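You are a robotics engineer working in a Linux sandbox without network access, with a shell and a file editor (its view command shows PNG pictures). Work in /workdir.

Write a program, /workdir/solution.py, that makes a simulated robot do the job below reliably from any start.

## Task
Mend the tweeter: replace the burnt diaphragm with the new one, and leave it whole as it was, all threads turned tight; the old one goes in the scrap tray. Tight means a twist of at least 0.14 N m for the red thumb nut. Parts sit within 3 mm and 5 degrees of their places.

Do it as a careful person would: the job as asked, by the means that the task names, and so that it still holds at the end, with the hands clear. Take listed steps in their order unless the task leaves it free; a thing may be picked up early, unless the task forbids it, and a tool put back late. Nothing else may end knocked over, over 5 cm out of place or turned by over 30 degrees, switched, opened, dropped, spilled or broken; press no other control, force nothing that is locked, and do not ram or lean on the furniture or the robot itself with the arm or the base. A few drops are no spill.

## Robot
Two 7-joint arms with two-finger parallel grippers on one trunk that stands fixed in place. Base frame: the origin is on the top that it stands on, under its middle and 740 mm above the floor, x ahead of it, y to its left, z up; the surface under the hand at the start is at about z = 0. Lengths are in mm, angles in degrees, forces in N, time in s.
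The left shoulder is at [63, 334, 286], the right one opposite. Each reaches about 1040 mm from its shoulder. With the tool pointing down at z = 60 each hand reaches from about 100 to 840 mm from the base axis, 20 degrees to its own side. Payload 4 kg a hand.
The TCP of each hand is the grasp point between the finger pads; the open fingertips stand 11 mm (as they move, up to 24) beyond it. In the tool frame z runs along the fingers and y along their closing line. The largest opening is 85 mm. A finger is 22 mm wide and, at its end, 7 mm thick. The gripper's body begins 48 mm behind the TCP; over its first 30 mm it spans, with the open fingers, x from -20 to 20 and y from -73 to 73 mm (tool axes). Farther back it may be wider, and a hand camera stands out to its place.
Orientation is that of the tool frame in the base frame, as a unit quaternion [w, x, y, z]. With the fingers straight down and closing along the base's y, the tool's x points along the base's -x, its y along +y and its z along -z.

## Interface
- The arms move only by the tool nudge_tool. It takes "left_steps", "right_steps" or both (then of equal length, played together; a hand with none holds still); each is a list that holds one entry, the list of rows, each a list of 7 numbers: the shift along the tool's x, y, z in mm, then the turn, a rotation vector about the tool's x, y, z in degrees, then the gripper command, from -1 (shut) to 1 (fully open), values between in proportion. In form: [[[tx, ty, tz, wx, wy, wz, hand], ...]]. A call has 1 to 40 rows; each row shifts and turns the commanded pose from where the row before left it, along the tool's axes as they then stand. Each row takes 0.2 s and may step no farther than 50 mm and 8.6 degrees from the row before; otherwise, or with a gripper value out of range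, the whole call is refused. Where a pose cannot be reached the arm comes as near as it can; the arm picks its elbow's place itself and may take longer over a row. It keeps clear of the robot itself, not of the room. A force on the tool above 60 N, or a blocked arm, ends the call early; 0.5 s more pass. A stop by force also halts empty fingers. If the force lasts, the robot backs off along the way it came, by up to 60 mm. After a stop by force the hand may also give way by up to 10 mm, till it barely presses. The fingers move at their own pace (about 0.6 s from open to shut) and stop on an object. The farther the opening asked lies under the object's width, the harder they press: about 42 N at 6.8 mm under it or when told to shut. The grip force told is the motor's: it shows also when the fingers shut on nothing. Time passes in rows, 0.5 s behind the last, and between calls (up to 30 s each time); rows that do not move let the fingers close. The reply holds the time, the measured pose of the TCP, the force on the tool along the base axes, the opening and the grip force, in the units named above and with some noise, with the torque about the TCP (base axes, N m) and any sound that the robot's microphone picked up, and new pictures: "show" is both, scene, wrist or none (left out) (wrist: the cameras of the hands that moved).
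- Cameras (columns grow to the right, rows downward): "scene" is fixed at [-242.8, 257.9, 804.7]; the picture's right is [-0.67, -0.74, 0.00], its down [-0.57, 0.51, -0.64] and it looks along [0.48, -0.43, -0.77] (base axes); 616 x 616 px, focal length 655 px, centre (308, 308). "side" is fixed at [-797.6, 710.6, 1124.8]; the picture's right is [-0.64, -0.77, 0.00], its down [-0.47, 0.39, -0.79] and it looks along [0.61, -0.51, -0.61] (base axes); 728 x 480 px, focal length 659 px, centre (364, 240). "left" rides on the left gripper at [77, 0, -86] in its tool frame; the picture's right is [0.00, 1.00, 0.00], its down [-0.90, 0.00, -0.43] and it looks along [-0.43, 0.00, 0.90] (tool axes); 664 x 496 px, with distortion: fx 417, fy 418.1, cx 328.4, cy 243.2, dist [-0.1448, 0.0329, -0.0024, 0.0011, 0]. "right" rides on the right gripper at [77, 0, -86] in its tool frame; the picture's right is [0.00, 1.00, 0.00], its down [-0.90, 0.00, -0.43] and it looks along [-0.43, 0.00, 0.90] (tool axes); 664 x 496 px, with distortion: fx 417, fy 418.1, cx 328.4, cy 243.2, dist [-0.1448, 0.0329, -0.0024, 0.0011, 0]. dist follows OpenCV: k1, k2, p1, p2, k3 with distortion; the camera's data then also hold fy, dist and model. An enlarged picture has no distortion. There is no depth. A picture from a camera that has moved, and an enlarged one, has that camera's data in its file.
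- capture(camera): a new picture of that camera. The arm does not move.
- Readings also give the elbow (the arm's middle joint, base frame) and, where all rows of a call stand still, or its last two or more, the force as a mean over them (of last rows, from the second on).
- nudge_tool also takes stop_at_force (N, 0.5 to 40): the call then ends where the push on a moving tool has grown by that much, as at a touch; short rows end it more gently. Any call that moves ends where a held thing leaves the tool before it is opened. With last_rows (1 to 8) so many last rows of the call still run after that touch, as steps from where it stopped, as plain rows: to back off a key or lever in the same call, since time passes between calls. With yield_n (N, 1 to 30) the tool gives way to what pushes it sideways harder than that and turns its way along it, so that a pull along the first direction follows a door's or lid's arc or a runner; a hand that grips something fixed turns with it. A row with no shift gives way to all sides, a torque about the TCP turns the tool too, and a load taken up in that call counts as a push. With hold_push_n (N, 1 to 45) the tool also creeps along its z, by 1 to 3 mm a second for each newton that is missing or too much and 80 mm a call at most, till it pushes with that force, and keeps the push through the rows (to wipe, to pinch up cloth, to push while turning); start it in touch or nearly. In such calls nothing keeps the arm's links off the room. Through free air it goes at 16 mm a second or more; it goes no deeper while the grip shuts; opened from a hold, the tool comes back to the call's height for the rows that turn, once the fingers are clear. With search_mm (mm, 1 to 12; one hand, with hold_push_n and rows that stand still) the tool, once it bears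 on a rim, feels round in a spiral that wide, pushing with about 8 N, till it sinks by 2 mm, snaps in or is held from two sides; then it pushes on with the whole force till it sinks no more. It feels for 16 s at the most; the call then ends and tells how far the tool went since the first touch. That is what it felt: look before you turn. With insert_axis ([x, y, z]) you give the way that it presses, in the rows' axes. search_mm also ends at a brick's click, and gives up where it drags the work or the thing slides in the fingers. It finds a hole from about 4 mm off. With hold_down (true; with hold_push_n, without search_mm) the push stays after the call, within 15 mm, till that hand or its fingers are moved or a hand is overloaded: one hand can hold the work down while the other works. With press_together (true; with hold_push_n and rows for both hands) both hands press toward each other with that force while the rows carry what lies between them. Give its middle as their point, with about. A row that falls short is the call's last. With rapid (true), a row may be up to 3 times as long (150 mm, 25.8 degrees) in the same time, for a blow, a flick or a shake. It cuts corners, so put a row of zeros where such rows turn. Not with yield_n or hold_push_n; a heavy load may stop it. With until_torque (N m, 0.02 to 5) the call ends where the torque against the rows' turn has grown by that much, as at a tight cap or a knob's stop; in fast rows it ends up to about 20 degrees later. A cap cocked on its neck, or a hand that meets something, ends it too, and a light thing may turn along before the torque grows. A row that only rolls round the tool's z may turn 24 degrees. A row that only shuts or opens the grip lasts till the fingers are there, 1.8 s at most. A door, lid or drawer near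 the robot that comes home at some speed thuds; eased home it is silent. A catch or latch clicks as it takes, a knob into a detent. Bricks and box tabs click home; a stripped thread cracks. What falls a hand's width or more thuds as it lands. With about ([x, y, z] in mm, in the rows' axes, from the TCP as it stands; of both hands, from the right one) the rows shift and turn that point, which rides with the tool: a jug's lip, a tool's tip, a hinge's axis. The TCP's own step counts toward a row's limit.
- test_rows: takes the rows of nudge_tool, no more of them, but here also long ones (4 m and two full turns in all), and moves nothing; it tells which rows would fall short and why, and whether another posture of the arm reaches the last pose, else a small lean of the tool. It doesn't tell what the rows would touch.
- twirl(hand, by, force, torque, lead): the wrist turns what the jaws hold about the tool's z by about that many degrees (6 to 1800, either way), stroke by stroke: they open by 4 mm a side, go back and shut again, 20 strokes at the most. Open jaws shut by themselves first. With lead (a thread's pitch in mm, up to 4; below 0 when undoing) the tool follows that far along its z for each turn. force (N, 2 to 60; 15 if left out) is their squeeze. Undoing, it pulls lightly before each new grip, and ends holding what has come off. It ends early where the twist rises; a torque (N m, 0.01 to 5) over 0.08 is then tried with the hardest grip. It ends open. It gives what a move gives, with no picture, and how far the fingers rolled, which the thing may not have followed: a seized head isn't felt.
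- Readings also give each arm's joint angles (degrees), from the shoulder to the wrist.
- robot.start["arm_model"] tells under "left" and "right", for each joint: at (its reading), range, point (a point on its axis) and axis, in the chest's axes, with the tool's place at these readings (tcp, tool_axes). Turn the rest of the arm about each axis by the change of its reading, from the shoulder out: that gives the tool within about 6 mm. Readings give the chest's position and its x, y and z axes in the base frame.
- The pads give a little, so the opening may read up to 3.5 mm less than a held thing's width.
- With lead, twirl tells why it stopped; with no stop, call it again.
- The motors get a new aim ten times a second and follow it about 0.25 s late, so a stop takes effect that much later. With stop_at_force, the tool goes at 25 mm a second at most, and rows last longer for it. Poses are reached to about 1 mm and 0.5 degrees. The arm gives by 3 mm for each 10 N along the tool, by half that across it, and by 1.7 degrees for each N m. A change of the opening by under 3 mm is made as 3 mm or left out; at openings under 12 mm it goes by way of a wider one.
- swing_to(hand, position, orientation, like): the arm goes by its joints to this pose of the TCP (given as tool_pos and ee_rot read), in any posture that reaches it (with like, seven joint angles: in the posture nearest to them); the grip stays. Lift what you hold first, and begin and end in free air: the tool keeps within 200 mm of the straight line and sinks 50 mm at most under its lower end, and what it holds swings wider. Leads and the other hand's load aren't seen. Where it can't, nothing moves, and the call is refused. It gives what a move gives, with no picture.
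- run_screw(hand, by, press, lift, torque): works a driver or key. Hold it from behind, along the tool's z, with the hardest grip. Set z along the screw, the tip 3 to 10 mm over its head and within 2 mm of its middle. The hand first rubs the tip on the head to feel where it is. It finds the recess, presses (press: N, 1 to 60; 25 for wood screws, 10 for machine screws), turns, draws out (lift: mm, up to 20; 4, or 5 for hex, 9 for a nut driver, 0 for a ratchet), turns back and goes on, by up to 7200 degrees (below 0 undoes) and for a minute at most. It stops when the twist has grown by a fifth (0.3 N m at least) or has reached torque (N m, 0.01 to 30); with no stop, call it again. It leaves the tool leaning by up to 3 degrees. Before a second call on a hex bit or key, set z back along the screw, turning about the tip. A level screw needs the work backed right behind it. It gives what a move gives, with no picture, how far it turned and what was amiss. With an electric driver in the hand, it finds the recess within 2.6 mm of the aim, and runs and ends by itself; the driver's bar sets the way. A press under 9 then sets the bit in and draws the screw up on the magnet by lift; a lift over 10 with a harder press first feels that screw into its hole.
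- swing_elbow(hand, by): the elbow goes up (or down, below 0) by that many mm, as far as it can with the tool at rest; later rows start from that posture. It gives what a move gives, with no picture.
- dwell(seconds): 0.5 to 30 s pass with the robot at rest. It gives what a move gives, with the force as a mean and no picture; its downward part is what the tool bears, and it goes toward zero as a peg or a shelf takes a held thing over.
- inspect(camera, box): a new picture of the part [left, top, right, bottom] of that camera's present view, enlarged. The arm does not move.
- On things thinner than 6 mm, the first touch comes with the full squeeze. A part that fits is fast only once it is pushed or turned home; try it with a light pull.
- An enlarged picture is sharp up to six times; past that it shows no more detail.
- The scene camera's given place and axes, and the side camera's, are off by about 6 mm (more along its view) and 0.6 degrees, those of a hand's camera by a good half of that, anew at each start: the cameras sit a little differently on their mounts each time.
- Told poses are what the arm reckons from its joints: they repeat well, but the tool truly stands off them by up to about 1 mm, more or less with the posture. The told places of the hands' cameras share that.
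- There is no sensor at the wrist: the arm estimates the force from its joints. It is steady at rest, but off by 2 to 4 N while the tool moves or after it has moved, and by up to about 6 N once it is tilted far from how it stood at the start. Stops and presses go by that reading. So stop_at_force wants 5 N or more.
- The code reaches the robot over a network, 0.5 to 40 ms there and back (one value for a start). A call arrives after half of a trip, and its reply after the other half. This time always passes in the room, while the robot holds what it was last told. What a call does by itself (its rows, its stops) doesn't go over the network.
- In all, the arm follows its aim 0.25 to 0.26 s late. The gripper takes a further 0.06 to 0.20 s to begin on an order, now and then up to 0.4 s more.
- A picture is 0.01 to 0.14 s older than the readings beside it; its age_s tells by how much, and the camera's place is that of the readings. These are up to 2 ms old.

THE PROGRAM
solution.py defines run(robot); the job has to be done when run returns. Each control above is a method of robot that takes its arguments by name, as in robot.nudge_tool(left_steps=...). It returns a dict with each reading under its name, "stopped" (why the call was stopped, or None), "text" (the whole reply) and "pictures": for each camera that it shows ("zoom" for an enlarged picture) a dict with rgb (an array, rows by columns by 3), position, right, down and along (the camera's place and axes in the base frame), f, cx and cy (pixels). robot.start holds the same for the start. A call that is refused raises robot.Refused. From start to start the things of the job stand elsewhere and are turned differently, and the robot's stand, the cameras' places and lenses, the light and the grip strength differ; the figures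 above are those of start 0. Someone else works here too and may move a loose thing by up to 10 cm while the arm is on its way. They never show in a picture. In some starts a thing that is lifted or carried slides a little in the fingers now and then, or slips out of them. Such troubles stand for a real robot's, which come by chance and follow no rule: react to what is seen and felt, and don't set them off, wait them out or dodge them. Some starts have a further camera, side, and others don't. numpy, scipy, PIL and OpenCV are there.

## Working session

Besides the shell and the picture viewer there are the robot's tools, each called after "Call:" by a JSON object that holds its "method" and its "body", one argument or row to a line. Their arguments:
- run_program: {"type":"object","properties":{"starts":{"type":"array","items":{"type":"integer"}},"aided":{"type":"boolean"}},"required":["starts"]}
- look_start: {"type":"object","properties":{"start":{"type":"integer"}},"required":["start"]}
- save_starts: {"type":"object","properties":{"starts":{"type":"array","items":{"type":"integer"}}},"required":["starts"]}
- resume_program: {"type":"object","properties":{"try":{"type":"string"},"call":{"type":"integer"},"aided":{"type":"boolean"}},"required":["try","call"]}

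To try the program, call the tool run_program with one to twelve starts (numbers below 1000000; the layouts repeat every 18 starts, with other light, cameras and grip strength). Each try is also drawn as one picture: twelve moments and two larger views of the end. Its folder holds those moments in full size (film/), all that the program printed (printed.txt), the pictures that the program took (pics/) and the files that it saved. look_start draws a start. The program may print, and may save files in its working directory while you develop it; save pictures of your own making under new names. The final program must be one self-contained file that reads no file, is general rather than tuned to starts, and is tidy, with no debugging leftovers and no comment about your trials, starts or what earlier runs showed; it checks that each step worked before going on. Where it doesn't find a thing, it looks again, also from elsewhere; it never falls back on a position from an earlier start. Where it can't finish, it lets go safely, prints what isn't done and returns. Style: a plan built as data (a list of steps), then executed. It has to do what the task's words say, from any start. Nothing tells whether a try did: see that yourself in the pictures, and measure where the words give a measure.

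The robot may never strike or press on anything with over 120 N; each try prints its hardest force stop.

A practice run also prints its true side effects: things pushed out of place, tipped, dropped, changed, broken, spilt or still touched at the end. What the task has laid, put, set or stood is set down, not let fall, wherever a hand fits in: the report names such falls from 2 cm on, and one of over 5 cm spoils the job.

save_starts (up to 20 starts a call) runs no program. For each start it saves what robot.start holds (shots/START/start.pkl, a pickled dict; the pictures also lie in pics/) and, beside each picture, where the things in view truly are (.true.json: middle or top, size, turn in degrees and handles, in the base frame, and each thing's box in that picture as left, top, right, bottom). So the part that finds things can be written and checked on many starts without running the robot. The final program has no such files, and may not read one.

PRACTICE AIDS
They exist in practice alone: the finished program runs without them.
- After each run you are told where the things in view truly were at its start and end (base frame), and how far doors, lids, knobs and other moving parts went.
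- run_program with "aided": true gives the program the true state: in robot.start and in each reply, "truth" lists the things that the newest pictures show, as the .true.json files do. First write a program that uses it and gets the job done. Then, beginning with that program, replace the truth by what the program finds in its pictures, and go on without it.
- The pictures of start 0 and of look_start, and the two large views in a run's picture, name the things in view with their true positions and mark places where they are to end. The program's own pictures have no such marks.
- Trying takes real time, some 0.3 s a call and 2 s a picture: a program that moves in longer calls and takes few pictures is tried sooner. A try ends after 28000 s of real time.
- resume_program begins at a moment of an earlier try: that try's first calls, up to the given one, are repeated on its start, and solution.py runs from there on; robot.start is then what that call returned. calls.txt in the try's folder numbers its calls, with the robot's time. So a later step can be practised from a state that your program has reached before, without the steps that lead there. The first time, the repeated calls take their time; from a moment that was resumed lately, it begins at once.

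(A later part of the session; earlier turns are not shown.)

Call:
{"method": "run_program", "body": {
  "starts": [162,163,164,166,168,169,170,171,172,173,174,176],
  "aided": true
}}

```text
start 162: the program ran to its end; ended at 1024 s after 504 calls; force stops 0; side effects: none; picture: runs/032_start162/film.png
truly, at the start (base frame, mm): tweeter magnet middle [172.0, -103.0, 43.0], turned -114.0 degrees; new diaphragm middle [213.0, -371.0, 18.0], turned -137.0 degrees; tweeter cover middle [172.0, -103.0, 75.0], turned -114.0 degrees; red thumb nut middle [153.0, -147.0, 85.0], turned -114.0 degrees; red thumb nut middle [192.0, -58.0, 85.0], turned -114.0 degrees; scrap tray top [205.0, 139.0, 4.0], turned -117.0 degrees; tweeter leaflet middle [476.0, -6.0, 133.0], turned -78.0 degrees; spares board middle [230.0, -302.0, 4.0], turned -80.0 degrees; teal t-shirt middle [381.0, -582.0, 48.0], its own corners (two of the hem, then the upper outer ends) [[373.0, -488.0, 7.0], [400.0, -592.0, 6.0], [252.0, -501.0, 16.0], [440.0, -513.0, 5.0]], the middle of its top edge [349.0, -692.0, 9.0], 12% lying open; cable reeler supply drum middle [980.0, 130.0, 290.0], turned to 0.0 degrees (shut 0.0, open 360.0)
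truly, at the end (base frame, mm): tweeter magnet middle [173.0, -103.0, 43.0], turned -114.0 degrees; new diaphragm middle [172.0, -103.0, 60.0], turned -122.0 degrees; tweeter cover middle [172.0, -104.0, 75.0], turned -114.0 degrees; red thumb nut middle [153.0, -147.0, 85.0], turned 124.0 degrees; red thumb nut middle [193.0, -58.0, 85.0], turned 63.0 degrees; burnt diaphragm middle [210.0, 122.0, 14.0], turned -52.0 degrees; scrap tray top [205.0, 139.0, 4.0], turned -117.0 degrees; scrap tray middle [205.0, 139.0, 15.0], turned -117.0 degrees; blue shorts middle [103.0, -593.0, 90.0], its own corners (two of the hem, then the upper outer ends) [[123.0, -549.0, 67.0], [-26.0, -567.0, 25.0], [-7.0, -662.0, 33.0], [136.0, -669.0, 24.0]], the middle of its top edge [35.0, -605.0, 40.0], 18% lying open; tweeter leaflet middle [476.0, -6.0, 133.0], turned -78.0 degrees; spares board middle [230.0, -302.0, 4.0], turned -80.0 degrees; beige shorts middle [101.0, -583.0, 30.0], its own corners (two of the hem, then the upper outer ends) [[109.0, -538.0, 5.0], [-22.0, -548.0, 5.0], [-20.0, -652.0, 9.0], [129.0, -677.0, 6.0]], the middle of its top edge [23.0, -604.0, 5.0], 18% lying open; teal t-shirt middle [381.0, -582.0, 48.0], its own corners (two of the hem, then the upper outer ends) [[373.0, -488.0, 7.0], [400.0, -592.0, 6.0], [252.0, -501.0, 16.0], [440.0, -513.0, 5.0]], the middle of its top edge [349.0, -692.0, 9.0], 12% lying open
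truly, parts that move: cable reeler supply drum turns from 0 (shut) to 360 (open) degrees: 0 at the start, 0 to 0 on the way, 0 at the end
89     found new d [213.0, -370.0, 16.0] tilt 0 
509     found clamp [378.0, -330.0, 5.0] tilt 0 
546   DROPPED clamp ring at [333.0, -189.0, 53.0]
554     found clamp [336.0, -201.0, 19.0] tilt 28 
1024 The tweeter is mended.
sim 1024 wall 2242 cpu 171 calls 504

start 163: the program ran to its end; ended at 1051 s after 488 calls; force stops 0; side effects: none; picture: runs/032_start163/film.png
truly, at the start (base frame, mm): tweeter magnet middle [371.0, -168.0, 43.0], turned -30.0 degrees; new diaphragm middle [605.0, -74.0, 18.0], turned -95.0 degrees; tweeter cover middle [371.0, -168.0, 75.0], turned -30.0 degrees; red thumb nut middle [414.0, -192.0, 85.0], turned -30.0 degrees; red thumb nut middle [329.0, -143.0, 85.0], turned -30.0 degrees; scrap tray top [136.0, -124.0, 4.0], turned -17.0 degrees; tweeter leaflet middle [355.0, 141.0, 133.0], turned 15.0 degrees; spares board middle [574.0, -109.0, 4.0], turned -3.0 degrees
truly, at the end (base frame, mm): tweeter magnet middle [372.0, -167.0, 43.0], turned -30.0 degrees; new diaphragm middle [373.0, -167.0, 60.0], turned 138.0 degrees; tweeter cover middle [373.0, -167.0, 75.0], turned -30.0 degrees; red thumb nut middle [414.0, -192.0, 85.0], turned -161.0 degrees; red thumb nut middle [330.0, -143.0, 85.0], turned 94.0 degrees; burnt diaphragm middle [157.0, -146.0, 14.0], turned 71.0 degrees; scrap tray top [136.0, -124.0, 4.0], turned -17.0 degrees; cable reeler supply drum middle [170.0, 630.0, 290.0], turned to 0.0 degrees (shut 0.0, open 360.0); cable reeler crank middle [606.0, 630.0, 302.0], turned to 0.0 degrees (shut 0.0, open 360.0); scrap tray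 middle [136.0, -124.0, 15.0], turned -17.0 degrees; spares board middle [574.0, -109.0, 4.0], turned -3.0 degrees; tweeter leaflet middle [355.0, 141.0, 133.0], turned 15.0 degrees
truly, parts that move: cable reeler supply drum turns from 0 (shut) to 360 (open) degrees: 0 at the start, 0 to 0 on the way, 0 at the end; cable reeler crank turns from 0 (shut) to 360 (open) degrees: 0 at the start, 0 to 0 on the way, 0 at the end
57     found new d [605.0, -73.0, 16.0] tilt 0 
190   DROPPED first nut at [368.0, -135.0, 128.0]
198     found first [372.0, -135.0, 85.0] tilt 0 
368     found cover [404.0, -313.0, 18.0] tilt 0 
432   DROPPED burnt diaphragm at [157.0, -127.0, 59.0]
441     found burnt [158.0, -146.0, 13.0] tilt 0 
494   DROPPED new diaphragm at [331.0, -141.0, 109.0]
504     found new d [343.0, -140.0, 76.0] tilt 34 
584   DROPPED clamp ring at [360.0, -159.0, 101.0]
594     found clamp [366.0, -157.0, 70.0] tilt 18 
670     land 3.27
1050 The tweeter is mended.
sim 1050 wall 2366 cpu 227 calls 488

start 164: the program ran to its end; ended at 946 s after 466 calls; force stops 0; side effects: none; picture: runs/032_start164/film.png
truly, at the start (base frame, mm): tweeter magnet middle [396.0, -60.0, 43.0], turned -59.0 degrees; new diaphragm middle [635.0, -45.0, 18.0], turned 85.0 degrees; tweeter cover middle [396.0, -60.0, 75.0], turned -59.0 degrees; red thumb nut middle [422.0, -102.0, 85.0], turned -59.0 degrees; red thumb nut middle [370.0, -18.0, 85.0], turned -59.0 degrees; scrap tray top [176.0, -115.0, 4.0], turned -20.0 degrees; tweeter leaflet middle [449.0, 158.0, 133.0], turned -4.0 degrees; spares board middle [688.0, -59.0, 4.0], turned 0.0 degrees; scrap tray middle [176.0, -115.0, 15.0], turned -20.0 degrees
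truly, at the end (base frame, mm): tweeter magnet middle [396.0, -59.0, 43.0], turned -59.0 degrees; new diaphragm middle [396.0, -59.0, 59.0], turned -179.0 degrees; tweeter cover middle [396.0, -58.0, 75.0], turned -59.0 degrees; red thumb nut middle [422.0, -101.0, 85.0], turned 150.0 degrees; red thumb nut middle [371.0, -17.0, 85.0], turned -9.0 degrees; burnt diaphragm middle [189.0, -108.0, 14.0], turned -118.0 degrees; scrap tray top [176.0, -115.0, 4.0], turned -20.0 degrees; cable reeler supply drum middle [220.0, 630.0, 290.0], turned to 0.0 degrees (shut 0.0, open 360.0); scrap tray middle [176.0, -115.0, 15.0], turned -20.0 degrees; tweeter leaflet middle [449.0, 158.0, 133.0], turned -4.0 degrees; cable reeler crank middle [656.0, 630.0, 302.0], turned to 0.0 degrees (shut 0.0, open 360.0)
truly, parts that move: cable reeler supply drum turns from 0 (shut) to 360 (open) degrees: 0 at the start, 0 to 0 on the way, 0 at the end; cable reeler crank turns from 0 (shut) to 360 (open) degrees: 0 at the start, 0 to 0 on the way, 0 at the end
55     found new d [634.0, -44.0, 16.0] tilt 0 
193   DROPPED first nut at [370.0, -18.0, 125.0]
201     found first [369.0, 11.0, 6.0] tilt 179 
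523     found first [520.0, -49.0, 6.0] tilt 178 
566     found first [489.0, -154.0, 10.0] tilt 90 
608     found first [483.0, -151.0, 6.0] tilt 0 
946 The tweeter is mended.
sim 946 wall 1991 cpu 134 calls 466

start 166: the program ran to its end; ended at 1033 s after 472 calls; force stops 0; side effects: none; picture: runs/032_start166/film.png
truly, at the start (base frame, mm): tweeter magnet middle [212.0, -113.0, 43.0], turned -36.0 degrees; new diaphragm middle [309.0, -390.0, 18.0], turned -112.0 degrees; tweeter cover middle [212.0, -113.0, 75.0], turned -36.0 degrees; red thumb nut middle [252.0, -142.0, 85.0], turned -36.0 degrees; red thumb nut middle [173.0, -84.0, 85.0], turned -36.0 degrees; scrap tray top [267.0, 125.0, 4.0], turned -104.0 degrees; tweeter leaflet middle [522.0, -132.0, 133.0], turned -90.0 degrees; scrap tray middle [267.0, 125.0, 15.0], turned -104.0 degrees; spares board middle [277.0, -361.0, 4.0], turned -70.0 degrees; teal t-shirt middle [380.0, -582.0, 48.0], its own corners (two of the hem, then the upper outer ends) [[372.0, -488.0, 7.0], [400.0, -592.0, 6.0], [251.0, -501.0, 16.0], [440.0, -513.0, 5.0]], the middle of its top edge [348.0, -692.0, 9.0], 12% lying open
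truly, at the end (base frame, mm): tweeter magnet middle [212.0, -113.0, 43.0], turned -36.0 degrees; new diaphragm middle [212.0, -114.0, 60.0], turned -79.0 degrees; tweeter cover middle [213.0, -114.0, 75.0], turned -37.0 degrees; red thumb nut middle [252.0, -142.0, 85.0], turned 171.0 degrees; red thumb nut middle [173.0, -84.0, 85.0], turned 134.0 degrees; burnt diaphragm middle [267.0, 118.0, 14.0], turned 38.0 degrees; scrap tray top [265.0, 126.0, 4.0], turned -104.0 degrees; scrap tray middle [265.0, 126.0, 15.0], turned -104.0 degrees; blue shorts middle [103.0, -593.0, 90.0], its own corners (two of the hem, then the upper outer ends) [[123.0, -549.0, 67.0], [-26.0, -567.0, 25.0], [-7.0, -662.0, 33.0], [136.0, -669.0, 24.0]], the middle of its top edge [35.0, -605.0, 40.0], 18% lying open; tweeter leaflet middle [522.0, -132.0, 133.0], turned -90.0 degrees; beige shorts middle [100.0, -584.0, 30.0], its own corners (two of the hem, then the upper outer ends) [[109.0, -538.0, 5.0], [-23.0, -548.0, 5.0], [-20.0, -652.0, 9.0], [129.0, -677.0, 6.0]], the middle of its top edge [23.0, -604.0, 5.0], 18% lying open; teal t-shirt middle [380.0, -582.0, 48.0], its own corners (two of the hem, then the upper outer ends) [[372.0, -488.0, 7.0], [400.0, -592.0, 6.0], [251.0, -501.0, 16.0], [440.0, -513.0, 5.0]], the middle of its top edge [348.0, -692.0, 9.0], 12% lying open
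58     found new d [310.0, -390.0, 17.0] tilt 0 
363   DROPPED burnt diaphragm at [253.0, 64.0, 60.0]
412     found burnt [253.0, 0.0, 11.0] tilt 9 
460     found burnt [254.0, 2.0, 18.0] tilt 153 
499     found burnt [255.0, -1.0, 17.0] tilt 152 
554     found burnt [268.0, 117.0, 16.0] tilt 179 
1033 The tweeter is mended.
sim 1033 wall 2281 cpu 223 calls 472

start 168: the program ran to its end; ended at 980 s after 491 calls; force stops 0; side effects: none; picture: runs/032_start168/film.png
truly, at the start (base frame, mm): tweeter magnet middle [190.0, -61.0, 43.0], turned -71.0 degrees; new diaphragm middle [297.0, -334.0, 18.0], turned -59.0 degrees; tweeter cover middle [190.0, -61.0, 75.0], turned -71.0 degrees; red thumb nut middle [206.0, -107.0, 85.0], turned -71.0 degrees; red thumb nut middle [174.0, -14.0, 85.0], turned -71.0 degrees; scrap tray top [183.0, 170.0, 4.0], turned -78.0 degrees; tweeter leaflet middle [533.0, -18.0, 133.0], turned -80.0 degrees; spares board middle [277.0, -270.0, 4.0], turned -52.0 degrees; scrap tray middle [183.0, 170.0, 15.0], turned -78.0 degrees; teal t-shirt middle [381.0, -582.0, 48.0], its own corners (two of the hem, then the upper outer ends) [[373.0, -488.0, 7.0], [400.0, -592.0, 6.0], [252.0, -501.0, 16.0], [440.0, -513.0, 5.0]], the middle of its top edge [349.0, -692.0, 9.0], 12% lying open
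truly, at the end (base frame, mm): tweeter magnet middle [190.0, -60.0, 43.0], turned -71.0 degrees; new diaphragm middle [190.0, -60.0, 60.0], turned -54.0 degrees; tweeter cover middle [190.0, -60.0, 75.0], turned -71.0 degrees; red thumb nut middle [206.0, -107.0, 85.0], turned 129.0 degrees; red thumb nut middle [174.0, -14.0, 85.0], turned 70.0 degrees; burnt diaphragm middle [185.0, 157.0, 14.0], turned -68.0 degrees; scrap tray top [183.0, 169.0, 4.0], turned -78.0 degrees; scrap tray middle [183.0, 169.0, 15.0], turned -78.0 degrees; blue shorts middle [103.0, -593.0, 90.0], its own corners (two of the hem, then the upper outer ends) [[123.0, -549.0, 67.0], [-26.0, -567.0, 25.0], [-7.0, -662.0, 33.0], [136.0, -669.0, 24.0]], the middle of its top edge [35.0, -605.0, 40.0], 18% lying open; tweeter leaflet middle [533.0, -18.0, 133.0], turned -80.0 degrees; beige shorts middle [101.0, -583.0, 30.0], its own corners (two of the hem, then the upper outer ends) [[109.0, -538.0, 5.0], [-22.0, -548.0, 5.0], [-20.0, -652.0, 9.0], [129.0, -677.0, 6.0]], the middle of its top edge [23.0, -604.0, 5.0], 18% lying open; teal t-shirt middle [381.0, -582.0, 48.0], its own corners (two of the hem, then the upper outer ends) [[373.0, -488.0, 7.0], [400.0, -592.0, 6.0], [252.0, -501.0, 16.0], [440.0, -513.0, 5.0]], the middle of its top edge [349.0, -692.0, 9.0], 12% lying open; spares board middle [277.0, -270.0, 4.0], turned -52.0 degrees
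55     found new d [297.0, -333.0, 15.0] tilt 0 
368   DROPPED new diaphragm at [284.0, -96.0, 74.0]
376     found new d [276.0, -124.0, 8.0] tilt 0 
451   DROPPED clamp ring at [178.0, -34.0, 112.0]
459     found clamp [180.0, -48.0, 69.0] tilt 17 
593   DROPPED first nut at [254.0, -100.0, 82.0]
604     found first [253.0, -101.0, 6.0] tilt 0 
624   the fingers met something on their way to the first nut
634     found first [253.0, -101.0, 6.0] tilt 0 
980 The tweeter is mended.
sim 980 wall 2181 cpu 174 calls 491

start 169: the program ran to its end; ended at 1026 s after 503 calls; force stops 0; side effects: none; picture: runs/032_start169/film.png
truly, at the start (base frame, mm): tweeter magnet middle [173.0, -149.0, 43.0], turned -80.0 degrees; new diaphragm middle [190.0, -396.0, 14.0], turned -16.0 degrees; tweeter cover middle [173.0, -149.0, 75.0], turned -80.0 degrees; red thumb nut middle [182.0, -197.0, 85.0], turned -80.0 degrees; red thumb nut middle [165.0, -100.0, 85.0], turned -80.0 degrees; scrap tray top [264.0, 143.0, 4.0], turned -101.0 degrees; tweeter leaflet middle [557.0, -77.0, 133.0], turned -102.0 degrees; teal t-shirt middle [381.0, -582.0, 48.0], its own corners (two of the hem, then the upper outer ends) [[373.0, -488.0, 7.0], [400.0, -592.0, 6.0], [252.0, -501.0, 16.0], [440.0, -513.0, 5.0]], the middle of its top edge [349.0, -692.0, 9.0], 12% lying open; spares board middle [264.0, -332.0, 4.0], turned -94.0 degrees; blue shorts middle [103.0, -593.0, 90.0], its own corners (two of the hem, then the upper outer ends) [[123.0, -549.0, 67.0], [-26.0, -567.0, 25.0], [-7.0, -662.0, 33.0], [136.0, -669.0, 24.0]], the middle of its top edge [35.0, -605.0, 40.0], 18% lying open; scrap tray middle [264.0, 143.0, 15.0], turned -101.0 degrees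; beige shorts middle [101.0, -583.0, 30.0], its own corners (two of the hem, then the upper outer ends) [[109.0, -538.0, 5.0], [-22.0, -548.0, 5.0], [-20.0, -652.0, 9.0], [129.0, -677.0, 6.0]], the middle of its top edge [23.0, -604.0, 5.0], 18% lying open
truly, at the end (base frame, mm): tweeter magnet middle [174.0, -148.0, 43.0], turned -80.0 degrees; new diaphragm middle [173.0, -148.0, 60.0], turned 56.0 degrees; tweeter cover middle [174.0, -149.0, 75.0], turned -81.0 degrees; red thumb nut middle [182.0, -196.0, 85.0], turned 90.0 degrees; red thumb nut middle [166.0, -100.0, 85.0], turned 104.0 degrees; burnt diaphragm middle [264.0, 142.0, 14.0], turned -43.0 degrees; scrap tray top [264.0, 143.0, 4.0], turned -101.0 degrees; blue shorts middle [103.0, -593.0, 90.0], its own corners (two of the hem, then the upper outer ends) [[123.0, -549.0, 67.0], [-26.0, -567.0, 25.0], [-7.0, -662.0, 33.0], [136.0, -669.0, 24.0]], the middle of its top edge [35.0, -605.0, 40.0], 18% lying open; scrap tray middle [264.0, 143.0, 15.0], turned -101.0 degrees; spares board middle [264.0, -332.0, 4.0], turned -94.0 degrees; beige shorts middle [101.0, -583.0, 30.0], its own corners (two of the hem, then the upper outer ends) [[109.0, -538.0, 5.0], [-22.0, -548.0, 5.0], [-20.0, -652.0, 9.0], [129.0, -677.0, 6.0]], the middle of its top edge [23.0, -604.0, 5.0], 18% lying open; teal t-shirt middle [381.0, -582.0, 48.0], its own corners (two of the hem, then the upper outer ends) [[373.0, -488.0, 7.0], [400.0, -592.0, 6.0], [252.0, -501.0, 16.0], [440.0, -513.0, 5.0]], the middle of its top edge [349.0, -692.0, 9.0], 12% lying open
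93     found new d [189.0, -395.0, 13.0] tilt 13 
370   the second nut slipped out of the fingers
411     found secon [437.0, 3.0, 11.0] tilt 90 
529   DROPPED clamp ring at [321.0, -44.0, 15.0]
538     found clamp [324.0, -42.0, 6.0] tilt 0 
592     land 5.79
836     found secon [294.0, -179.0, 6.0] tilt 0 
1026 The tweeter is mended.
sim 1026 wall 2146 cpu 159 calls 503

start 170: the program ran to its end; ended at 1152 s after 517 calls; force stops 0; side effects: none; picture: runs/032_start170/film.png
truly, at the start (base frame, mm): tweeter magnet middle [170.0, -95.0, 43.0], turned -112.0 degrees; new diaphragm middle [316.0, -264.0, 14.0], turned -95.0 degrees; tweeter cover middle [170.0, -95.0, 75.0], turned -112.0 degrees; red thumb nut middle [152.0, -141.0, 85.0], turned -112.0 degrees; red thumb nut middle [188.0, -50.0, 85.0], turned -112.0 degrees; scrap tray top [230.0, 129.0, 4.0], turned -77.0 degrees; tweeter leaflet middle [522.0, -27.0, 133.0], turned -85.0 degrees; spares board middle [252.0, -347.0, 4.0], turned -77.0 degrees; teal t-shirt middle [381.0, -582.0, 48.0], its own corners (two of the hem, then the upper outer ends) [[373.0, -488.0, 7.0], [400.0, -592.0, 6.0], [252.0, -501.0, 16.0], [440.0, -513.0, 5.0]], the middle of its top edge [349.0, -692.0, 9.0], 12% lying open; scrap tray middle [230.0, 129.0, 15.0], turned -77.0 degrees
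truly, at the end (base frame, mm): tweeter magnet middle [171.0, -95.0, 43.0], turned -112.0 degrees; new diaphragm middle [171.0, -95.0, 60.0], turned -180.0 degrees; tweeter cover middle [172.0, -95.0, 75.0], turned -112.0 degrees; red thumb nut middle [152.0, -140.0, 85.0], turned 98.0 degrees; red thumb nut middle [190.0, -50.0, 85.0], turned 79.0 degrees; burnt diaphragm middle [232.0, 129.0, 14.0], turned -49.0 degrees; scrap tray top [230.0, 129.0, 4.0], turned -77.0 degrees; scrap tray middle [230.0, 129.0, 15.0], turned -77.0 degrees; blue shorts middle [103.0, -593.0, 90.0], its own corners (two of the hem, then the upper outer ends) [[123.0, -549.0, 67.0], [-26.0, -567.0, 25.0], [-7.0, -662.0, 33.0], [136.0, -669.0, 24.0]], the middle of its top edge [35.0, -605.0, 40.0], 18% lying open; tweeter leaflet middle [522.0, -27.0, 133.0], turned -85.0 degrees; beige shorts middle [101.0, -583.0, 30.0], its own corners (two of the hem, then the upper outer ends) [[109.0, -538.0, 5.0], [-22.0, -548.0, 5.0], [-20.0, -652.0, 9.0], [129.0, -677.0, 6.0]], the middle of its top edge [23.0, -604.0, 5.0], 18% lying open; teal t-shirt middle [381.0, -582.0, 48.0], its own corners (two of the hem, then the upper outer ends) [[373.0, -488.0, 7.0], [400.0, -592.0, 6.0], [252.0, -501.0, 16.0], [440.0, -513.0, 5.0]], the middle of its top edge [349.0, -692.0, 9.0], 12% lying open
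55     found new d [316.0, -264.0, 13.0] tilt 12 
338   DROPPED clamp ring at [230.0, -119.0, 100.0]
390     found clamp [354.0, -168.0, 6.0] tilt 179 
456   DROPPED new diaphragm at [180.0, -72.0, 106.0]
465     found new d [188.0, -50.0, 83.0] tilt 0 
555     found clamp [339.0, -168.0, 29.0] tilt 90 
610     found clamp [367.0, -177.0, 6.0] tilt 0 
648   DROPPED clamp ring at [367.0, -177.0, 31.0]
657     found clamp [368.0, -178.0, 6.0] tilt 0 
711     land 5.57
780   DROPPED first nut at [260.0, -153.0, 12.0]
788     found first [260.0, -153.0, 6.0] tilt 0 
1152 The tweeter is mended.
sim 1152 wall 2437 cpu 283 calls 517

start 171: the program ran to its end; ended at 938 s after 426 calls; force stops 0; side effects: none; picture: runs/032_start171/film.png
truly, at the start (base frame, mm): tweeter magnet middle [197.0, -17.0, 43.0], turned -97.0 degrees; new diaphragm middle [239.0, -302.0, 18.0], turned 110.0 degrees; tweeter cover middle [197.0, -17.0, 75.0], turned -97.0 degrees; red thumb nut middle [191.0, -65.0, 85.0], turned -97.0 degrees; red thumb nut middle [203.0, 32.0, 85.0], turned -97.0 degrees; scrap tray top [202.0, 163.0, 4.0], turned -105.0 degrees; tweeter leaflet middle [536.0, 32.0, 133.0], turned -102.0 degrees; spares board middle [283.0, -274.0, 4.0], turned -79.0 degrees; scrap tray middle [202.0, 163.0, 15.0], turned -105.0 degrees
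truly, at the end (base frame, mm): tweeter magnet middle [197.0, -17.0, 43.0], turned -97.0 degrees; new diaphragm middle [197.0, -17.0, 59.0], turned 84.0 degrees; tweeter cover middle [197.0, -18.0, 75.0], turned -97.0 degrees; red thumb nut middle [191.0, -65.0, 85.0], turned 109.0 degrees; red thumb nut middle [203.0, 32.0, 85.0], turned 88.0 degrees; burnt diaphragm middle [200.0, 162.0, 14.0], turned -49.0 degrees; scrap tray top [202.0, 163.0, 4.0], turned -105.0 degrees; scrap tray middle [202.0, 163.0, 15.0], turned -105.0 degrees; blue shorts middle [103.0, -593.0, 90.0], its own corners (two of the hem, then the upper outer ends) [[123.0, -549.0, 67.0], [-26.0, -567.0, 25.0], [-7.0, -662.0, 33.0], [136.0, -669.0, 24.0]], the middle of its top edge [35.0, -605.0, 40.0], 18% lying open; beige shorts middle [100.0, -584.0, 30.0], its own corners (two of the hem, then the upper outer ends) [[109.0, -538.0, 5.0], [-23.0, -548.0, 5.0], [-20.0, -652.0, 9.0], [129.0, -677.0, 6.0]], the middle of its top edge [23.0, -604.0, 5.0], 18% lying open; teal t-shirt middle [380.0, -582.0, 48.0], its own corners (two of the hem, then the upper outer ends) [[372.0, -488.0, 7.0], [400.0, -592.0, 6.0], [251.0, -501.0, 16.0], [440.0, -513.0, 5.0]], the middle of its top edge [348.0, -692.0, 9.0], 12% lying open; tweeter leaflet middle [536.0, 32.0, 133.0], turned -102.0 degrees
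56     found new d [240.0, -302.0, 17.0] tilt 0 
386     found burnt [201.0, 162.0, 13.0] tilt 0 
426   DROPPED new diaphragm at [240.0, -302.0, 26.0]
434     found new d [241.0, -303.0, 17.0] tilt 0 
938 The tweeter is mended.
sim 938 wall 2171 cpu 141 calls 426

start 172: the program ran to its end; ended at 814 s after 406 calls; force stops 0; side effects: none; picture: runs/032_start172/film.png
truly, at the start (base frame, mm): tweeter magnet middle [213.0, -110.0, 43.0], turned -67.0 degrees; new diaphragm middle [328.0, -268.0, 15.0], turned 0.0 degrees; tweeter cover middle [213.0, -110.0, 75.0], turned -67.0 degrees; red thumb nut middle [232.0, -155.0, 85.0], turned -67.0 degrees; red thumb nut middle [195.0, -64.0, 85.0], turned -67.0 degrees; scrap tray top [277.0, 136.0, 4.0], turned -88.0 degrees; tweeter leaflet middle [560.0, -73.0, 133.0], turned -104.0 degrees; spares board middle [255.0, -307.0, 4.0], turned -79.0 degrees; teal t-shirt middle [381.0, -582.0, 48.0], its own corners (two of the hem, then the upper outer ends) [[373.0, -488.0, 7.0], [400.0, -592.0, 6.0], [252.0, -501.0, 16.0], [440.0, -513.0, 5.0]], the middle of its top edge [349.0, -692.0, 9.0], 12% lying open; scrap tray middle [277.0, 136.0, 15.0], turned -88.0 degrees
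truly, at the end (base frame, mm): tweeter magnet middle [213.0, -110.0, 43.0], turned -68.0 degrees; new diaphragm middle [213.0, -111.0, 59.0], turned -2.0 degrees; tweeter cover middle [213.0, -111.0, 75.0], turned -68.0 degrees; red thumb nut middle [232.0, -156.0, 85.0], turned 136.0 degrees; red thumb nut middle [195.0, -65.0, 85.0], turned 121.0 degrees; burnt diaphragm middle [276.0, 134.0, 14.0], turned -40.0 degrees; scrap tray top [277.0, 136.0, 4.0], turned -88.0 degrees; blue shorts middle [103.0, -593.0, 90.0], its own corners (two of the hem, then the upper outer ends) [[123.0, -549.0, 67.0], [-26.0, -567.0, 25.0], [-7.0, -662.0, 33.0], [136.0, -669.0, 24.0]], the middle of its top edge [35.0, -605.0, 40.0], 18% lying open; scrap tray middle [277.0, 136.0, 15.0], turned -88.0 degrees; spares board middle [255.0, -307.0, 4.0], turned -79.0 degrees; beige shorts middle [101.0, -583.0, 30.0], its own corners (two of the hem, then the upper outer ends) [[109.0, -538.0, 5.0], [-22.0, -548.0, 5.0], [-20.0, -652.0, 9.0], [129.0, -677.0, 6.0]], the middle of its top edge [23.0, -604.0, 5.0], 18% lying open; teal t-shirt middle [381.0, -582.0, 48.0], its own corners (two of the hem, then the upper outer ends) [[373.0, -488.0, 7.0], [400.0, -592.0, 6.0], [252.0, -501.0, 16.0], [440.0, -513.0, 5.0]], the middle of its top edge [349.0, -692.0, 9.0], 12% lying open; tweeter leaflet middle [560.0, -73.0, 133.0], turned -104.0 degrees
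56     found new d [327.0, -269.0, 14.0] tilt 16 
814 The tweeter is mended.
sim 814 wall 1704 cpu 81 calls 406

start 173: the program ran to its end; ended at 1167 s after 521 calls; force stops 0; side effects: none; picture: runs/032_start173/film.png
truly, at the start (base frame, mm): tweeter magnet middle [429.0, -95.0, 43.0], turned -59.0 degrees; new diaphragm middle [598.0, -71.0, 16.0], turned 10.0 degrees; tweeter cover middle [429.0, -95.0, 75.0], turned -59.0 degrees; red thumb nut middle [455.0, -137.0, 85.0], turned -59.0 degrees; red thumb nut middle [404.0, -53.0, 85.0], turned -59.0 degrees; scrap tray top [232.0, -83.0, 4.0], turned -2.0 degrees; tweeter leaflet middle [451.0, 162.0, 133.0], turned -18.0 degrees; spares board middle [653.0, -143.0, 4.0], turned -21.0 degrees
truly, at the end (base frame, mm): tweeter magnet middle [430.0, -94.0, 43.0], turned -59.0 degrees; new diaphragm middle [431.0, -94.0, 60.0], turned 97.0 degrees; tweeter cover middle [430.0, -94.0, 75.0], turned -60.0 degrees; red thumb nut middle [455.0, -137.0, 85.0], turned 142.0 degrees; red thumb nut middle [405.0, -52.0, 85.0], turned 128.0 degrees; burnt diaphragm middle [235.0, -82.0, 14.0], turned -125.0 degrees; scrap tray top [232.0, -83.0, 4.0], turned -2.0 degrees; cable reeler supply drum middle [220.0, 630.0, 290.0], turned to 0.0 degrees (shut 0.0, open 360.0); scrap tray middle [232.0, -83.0, 15.0], turned -2.0 degrees; tweeter leaflet middle [451.0, 162.0, 133.0], turned -18.0 degrees; cable reeler crank middle [656.0, 630.0, 302.0], turned to 0.0 degrees (shut 0.0, open 360.0); spares board middle [653.0, -143.0, 4.0], turned -21.0 degrees
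truly, parts that move: cable reeler supply drum turns from 0 (shut) to 360 (open) degrees: 0 at the start, 0 to 0 on the way, 0 at the end; cable reeler crank turns from 0 (shut) to 360 (open) degrees: 0 at the start, 0 to 0 on the way, 0 at the end
55     found new d [598.0, -71.0, 14.0] tilt 17 
383   DROPPED new diaphragm at [591.0, -76.0, 69.0]
435     found new d [573.0, -28.0, 8.0] tilt 0 
546   DROPPED cover at [419.0, -191.0, 103.0]
587     found cover [319.0, -222.0, 19.0] tilt 180 
661     found cover [530.0, -276.0, 41.0] tilt 90 
722     found cover [514.0, -267.0, 18.0] tilt 0 
964   DROPPED second nut at [543.0, -112.0, 11.0]
972     found secon [543.0, -113.0, 6.0] tilt 0 
1167 The tweeter is mended.
sim 1167 wall 2472 cpu 291 calls 521

start 174: the program ran to its end; ended at 1201 s after 574 calls; force stops 0; side effects: none; picture: runs/032_start174/film.png
truly, at the start (base frame, mm): tweeter magnet middle [234.0, -159.0, 43.0], turned -104.0 degrees; new diaphragm middle [237.0, -382.0, 18.0], turned -11.0 degrees; tweeter cover middle [234.0, -159.0, 75.0], turned -104.0 degrees; red thumb nut middle [223.0, -207.0, 85.0], turned -104.0 degrees; red thumb nut middle [246.0, -111.0, 85.0], turned -104.0 degrees; scrap tray top [277.0, 154.0, 4.0], turned -68.0 degrees; tweeter leaflet middle [507.0, -36.0, 133.0], turned -83.0 degrees; teal t-shirt middle [380.0, -582.0, 48.0], its own corners (two of the hem, then the upper outer ends) [[372.0, -488.0, 7.0], [400.0, -592.0, 6.0], [251.0, -501.0, 16.0], [440.0, -513.0, 5.0]], the middle of its top edge [348.0, -692.0, 9.0], 12% lying open; spares board middle [262.0, -340.0, 4.0], turned -93.0 degrees; scrap tray middle [277.0, 154.0, 15.0], turned -68.0 degrees; blue shorts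 middle [103.0, -593.0, 90.0], its own corners (two of the hem, then the upper outer ends) [[123.0, -549.0, 67.0], [-26.0, -567.0, 25.0], [-7.0, -662.0, 33.0], [136.0, -669.0, 24.0]], the middle of its top edge [35.0, -605.0, 40.0], 18% lying open; wash crate middle [218.0, -700.0, 25.0], turned -90.0 degrees
truly, at the end (base frame, mm): tweeter magnet middle [235.0, -159.0, 43.0], turned -104.0 degrees; new diaphragm middle [235.0, -159.0, 60.0], turned -118.0 degrees; tweeter cover middle [235.0, -160.0, 75.0], turned -103.0 degrees; red thumb nut middle [223.0, -207.0, 85.0], turned 111.0 degrees; red thumb nut middle [246.0, -111.0, 85.0], turned -84.0 degrees; burnt diaphragm middle [275.0, 155.0, 14.0], turned -39.0 degrees; scrap tray top [276.0, 154.0, 4.0], turned -68.0 degrees; blue shorts middle [103.0, -593.0, 90.0], its own corners (two of the hem, then the upper outer ends) [[123.0, -549.0, 67.0], [-26.0, -567.0, 25.0], [-7.0, -662.0, 33.0], [136.0, -669.0, 24.0]], the middle of its top edge [35.0, -605.0, 40.0], 18% lying open; tweeter leaflet middle [507.0, -36.0, 133.0], turned -83.0 degrees; spares board middle [262.0, -340.0, 4.0], turned -93.0 degrees; scrap tray middle [276.0, 154.0, 15.0], turned -68.0 degrees; beige shorts middle [100.0, -584.0, 30.0], its own corners (two of the hem, then the upper outer ends) [[109.0, -538.0, 5.0], [-23.0, -548.0, 5.0], [-20.0, -652.0, 9.0], [129.0, -677.0, 6.0]], the middle of its top edge [23.0, -604.0, 5.0], 18% lying open; teal t-shirt middle [380.0, -582.0, 48.0], its own corners (two of the hem, then the upper outer ends) [[372.0, -488.0, 7.0], [400.0, -592.0, 6.0], [251.0, -501.0, 16.0], [440.0, -513.0, 5.0]], the middle of its top edge [348.0, -692.0, 9.0], 12% lying open
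56     found new d [236.0, -383.0, 17.0] tilt 0 
188   DROPPED first nut at [246.0, -112.0, 101.0]
197     found first [246.0, -112.0, 91.0] tilt 0 seated
442   DROPPED new diaphragm at [262.0, -108.0, 116.0]
498     found new d [306.0, -78.0, 19.0] tilt 153 
539     found new d [306.0, -78.0, 20.0] tilt 152 
602     found new d [420.0, 261.0, 26.0] tilt 90 
665     found new d [392.0, 244.0, 8.0] tilt 0 
784     land 16.69
1201 The tweeter is mended.
sim 1201 wall 2655 cpu 272 calls 574

start 176: the program ran to its end; ended at 1160 s after 526 calls; force stops 0; side effects: none; picture: runs/032_start176/film.png
truly, at the start (base frame, mm): tweeter magnet middle [177.0, -23.0, 43.0], turned -97.0 degrees; new diaphragm middle [286.0, -308.0, 18.0], turned 113.0 degrees; tweeter cover middle [177.0, -23.0, 75.0], turned -97.0 degrees; red thumb nut middle [171.0, -72.0, 85.0], turned -97.0 degrees; red thumb nut middle [183.0, 25.0, 85.0], turned -97.0 degrees; scrap tray top [251.0, 144.0, 4.0], turned -92.0 degrees; tweeter leaflet middle [520.0, -73.0, 133.0], turned -80.0 degrees; scrap tray middle [251.0, 144.0, 15.0], turned -92.0 degrees; spares board middle [280.0, -358.0, 4.0], turned -85.0 degrees
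truly, at the end (base frame, mm): tweeter magnet middle [178.0, -23.0, 43.0], turned -98.0 degrees; new diaphragm middle [178.0, -23.0, 59.0], turned 82.0 degrees; tweeter cover middle [177.0, -23.0, 75.0], turned -98.0 degrees; red thumb nut middle [171.0, -71.0, 85.0], turned 119.0 degrees; red thumb nut middle [184.0, 26.0, 85.0], turned 80.0 degrees; burnt diaphragm middle [252.0, 143.0, 14.0], turned -44.0 degrees; scrap tray top [251.0, 144.0, 4.0], turned -92.0 degrees; scrap tray middle [251.0, 144.0, 15.0], turned -92.0 degrees; blue shorts middle [103.0, -593.0, 90.0], its own corners (two of the hem, then the upper outer ends) [[123.0, -549.0, 67.0], [-26.0, -567.0, 25.0], [-7.0, -662.0, 33.0], [136.0, -669.0, 24.0]], the middle of its top edge [35.0, -605.0, 40.0], 18% lying open; tweeter leaflet middle [520.0, -73.0, 133.0], turned -80.0 degrees; beige shorts middle [101.0, -583.0, 30.0], its own corners (two of the hem, then the upper outer ends) [[109.0, -538.0, 5.0], [-22.0, -548.0, 5.0], [-20.0, -652.0, 9.0], [129.0, -677.0, 6.0]], the middle of its top edge [23.0, -604.0, 5.0], 18% lying open; teal t-shirt middle [381.0, -582.0, 48.0], its own corners (two of the hem, then the upper outer ends) [[373.0, -488.0, 7.0], [400.0, -592.0, 6.0], [252.0, -501.0, 16.0], [440.0, -513.0, 5.0]], the middle of its top edge [349.0, -692.0, 9.0], 12% lying open
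56     found new d [286.0, -307.0, 16.0] tilt 0 
315   DROPPED cover at [178.0, -22.0, 95.0]
325     found cover [178.0, -22.0, 75.0] tilt 0 seated
434   DROPPED new diaphragm at [183.0, 25.0, 105.0]
486     found new d [190.0, -31.0, 71.0] tilt 179 
547     found new d [310.0, -223.0, 23.0] tilt 90 
608     found new d [363.0, -207.0, 8.0] tilt 0 
725   DROPPED cover at [175.0, -21.0, 119.0]
735     found cover [151.0, -20.0, 84.0] tilt 16 
1160 The tweeter is mended.
sim 1160 wall 2568 cpu 318 calls 526
```

```bash
cd /workdir; w/build final; awk 'length > 120' solution.py; python3 w/unused.py; wc solution.py; python3 -c "import ast;ast.parse(open('solution.py').read())"; grep -n "truth\|open(\|\.save\|pickle\|imwrite" solution.py; mkdir -p bak/v12; cp -r src bak/v12/; cp solution.py bak/v12/final.py; ls bak/v12
```

```text
1775 solution.py
never loaded ['__init__', 'run', '_']
[]
 1775 10432 86772 solution.py
final.py
src
```

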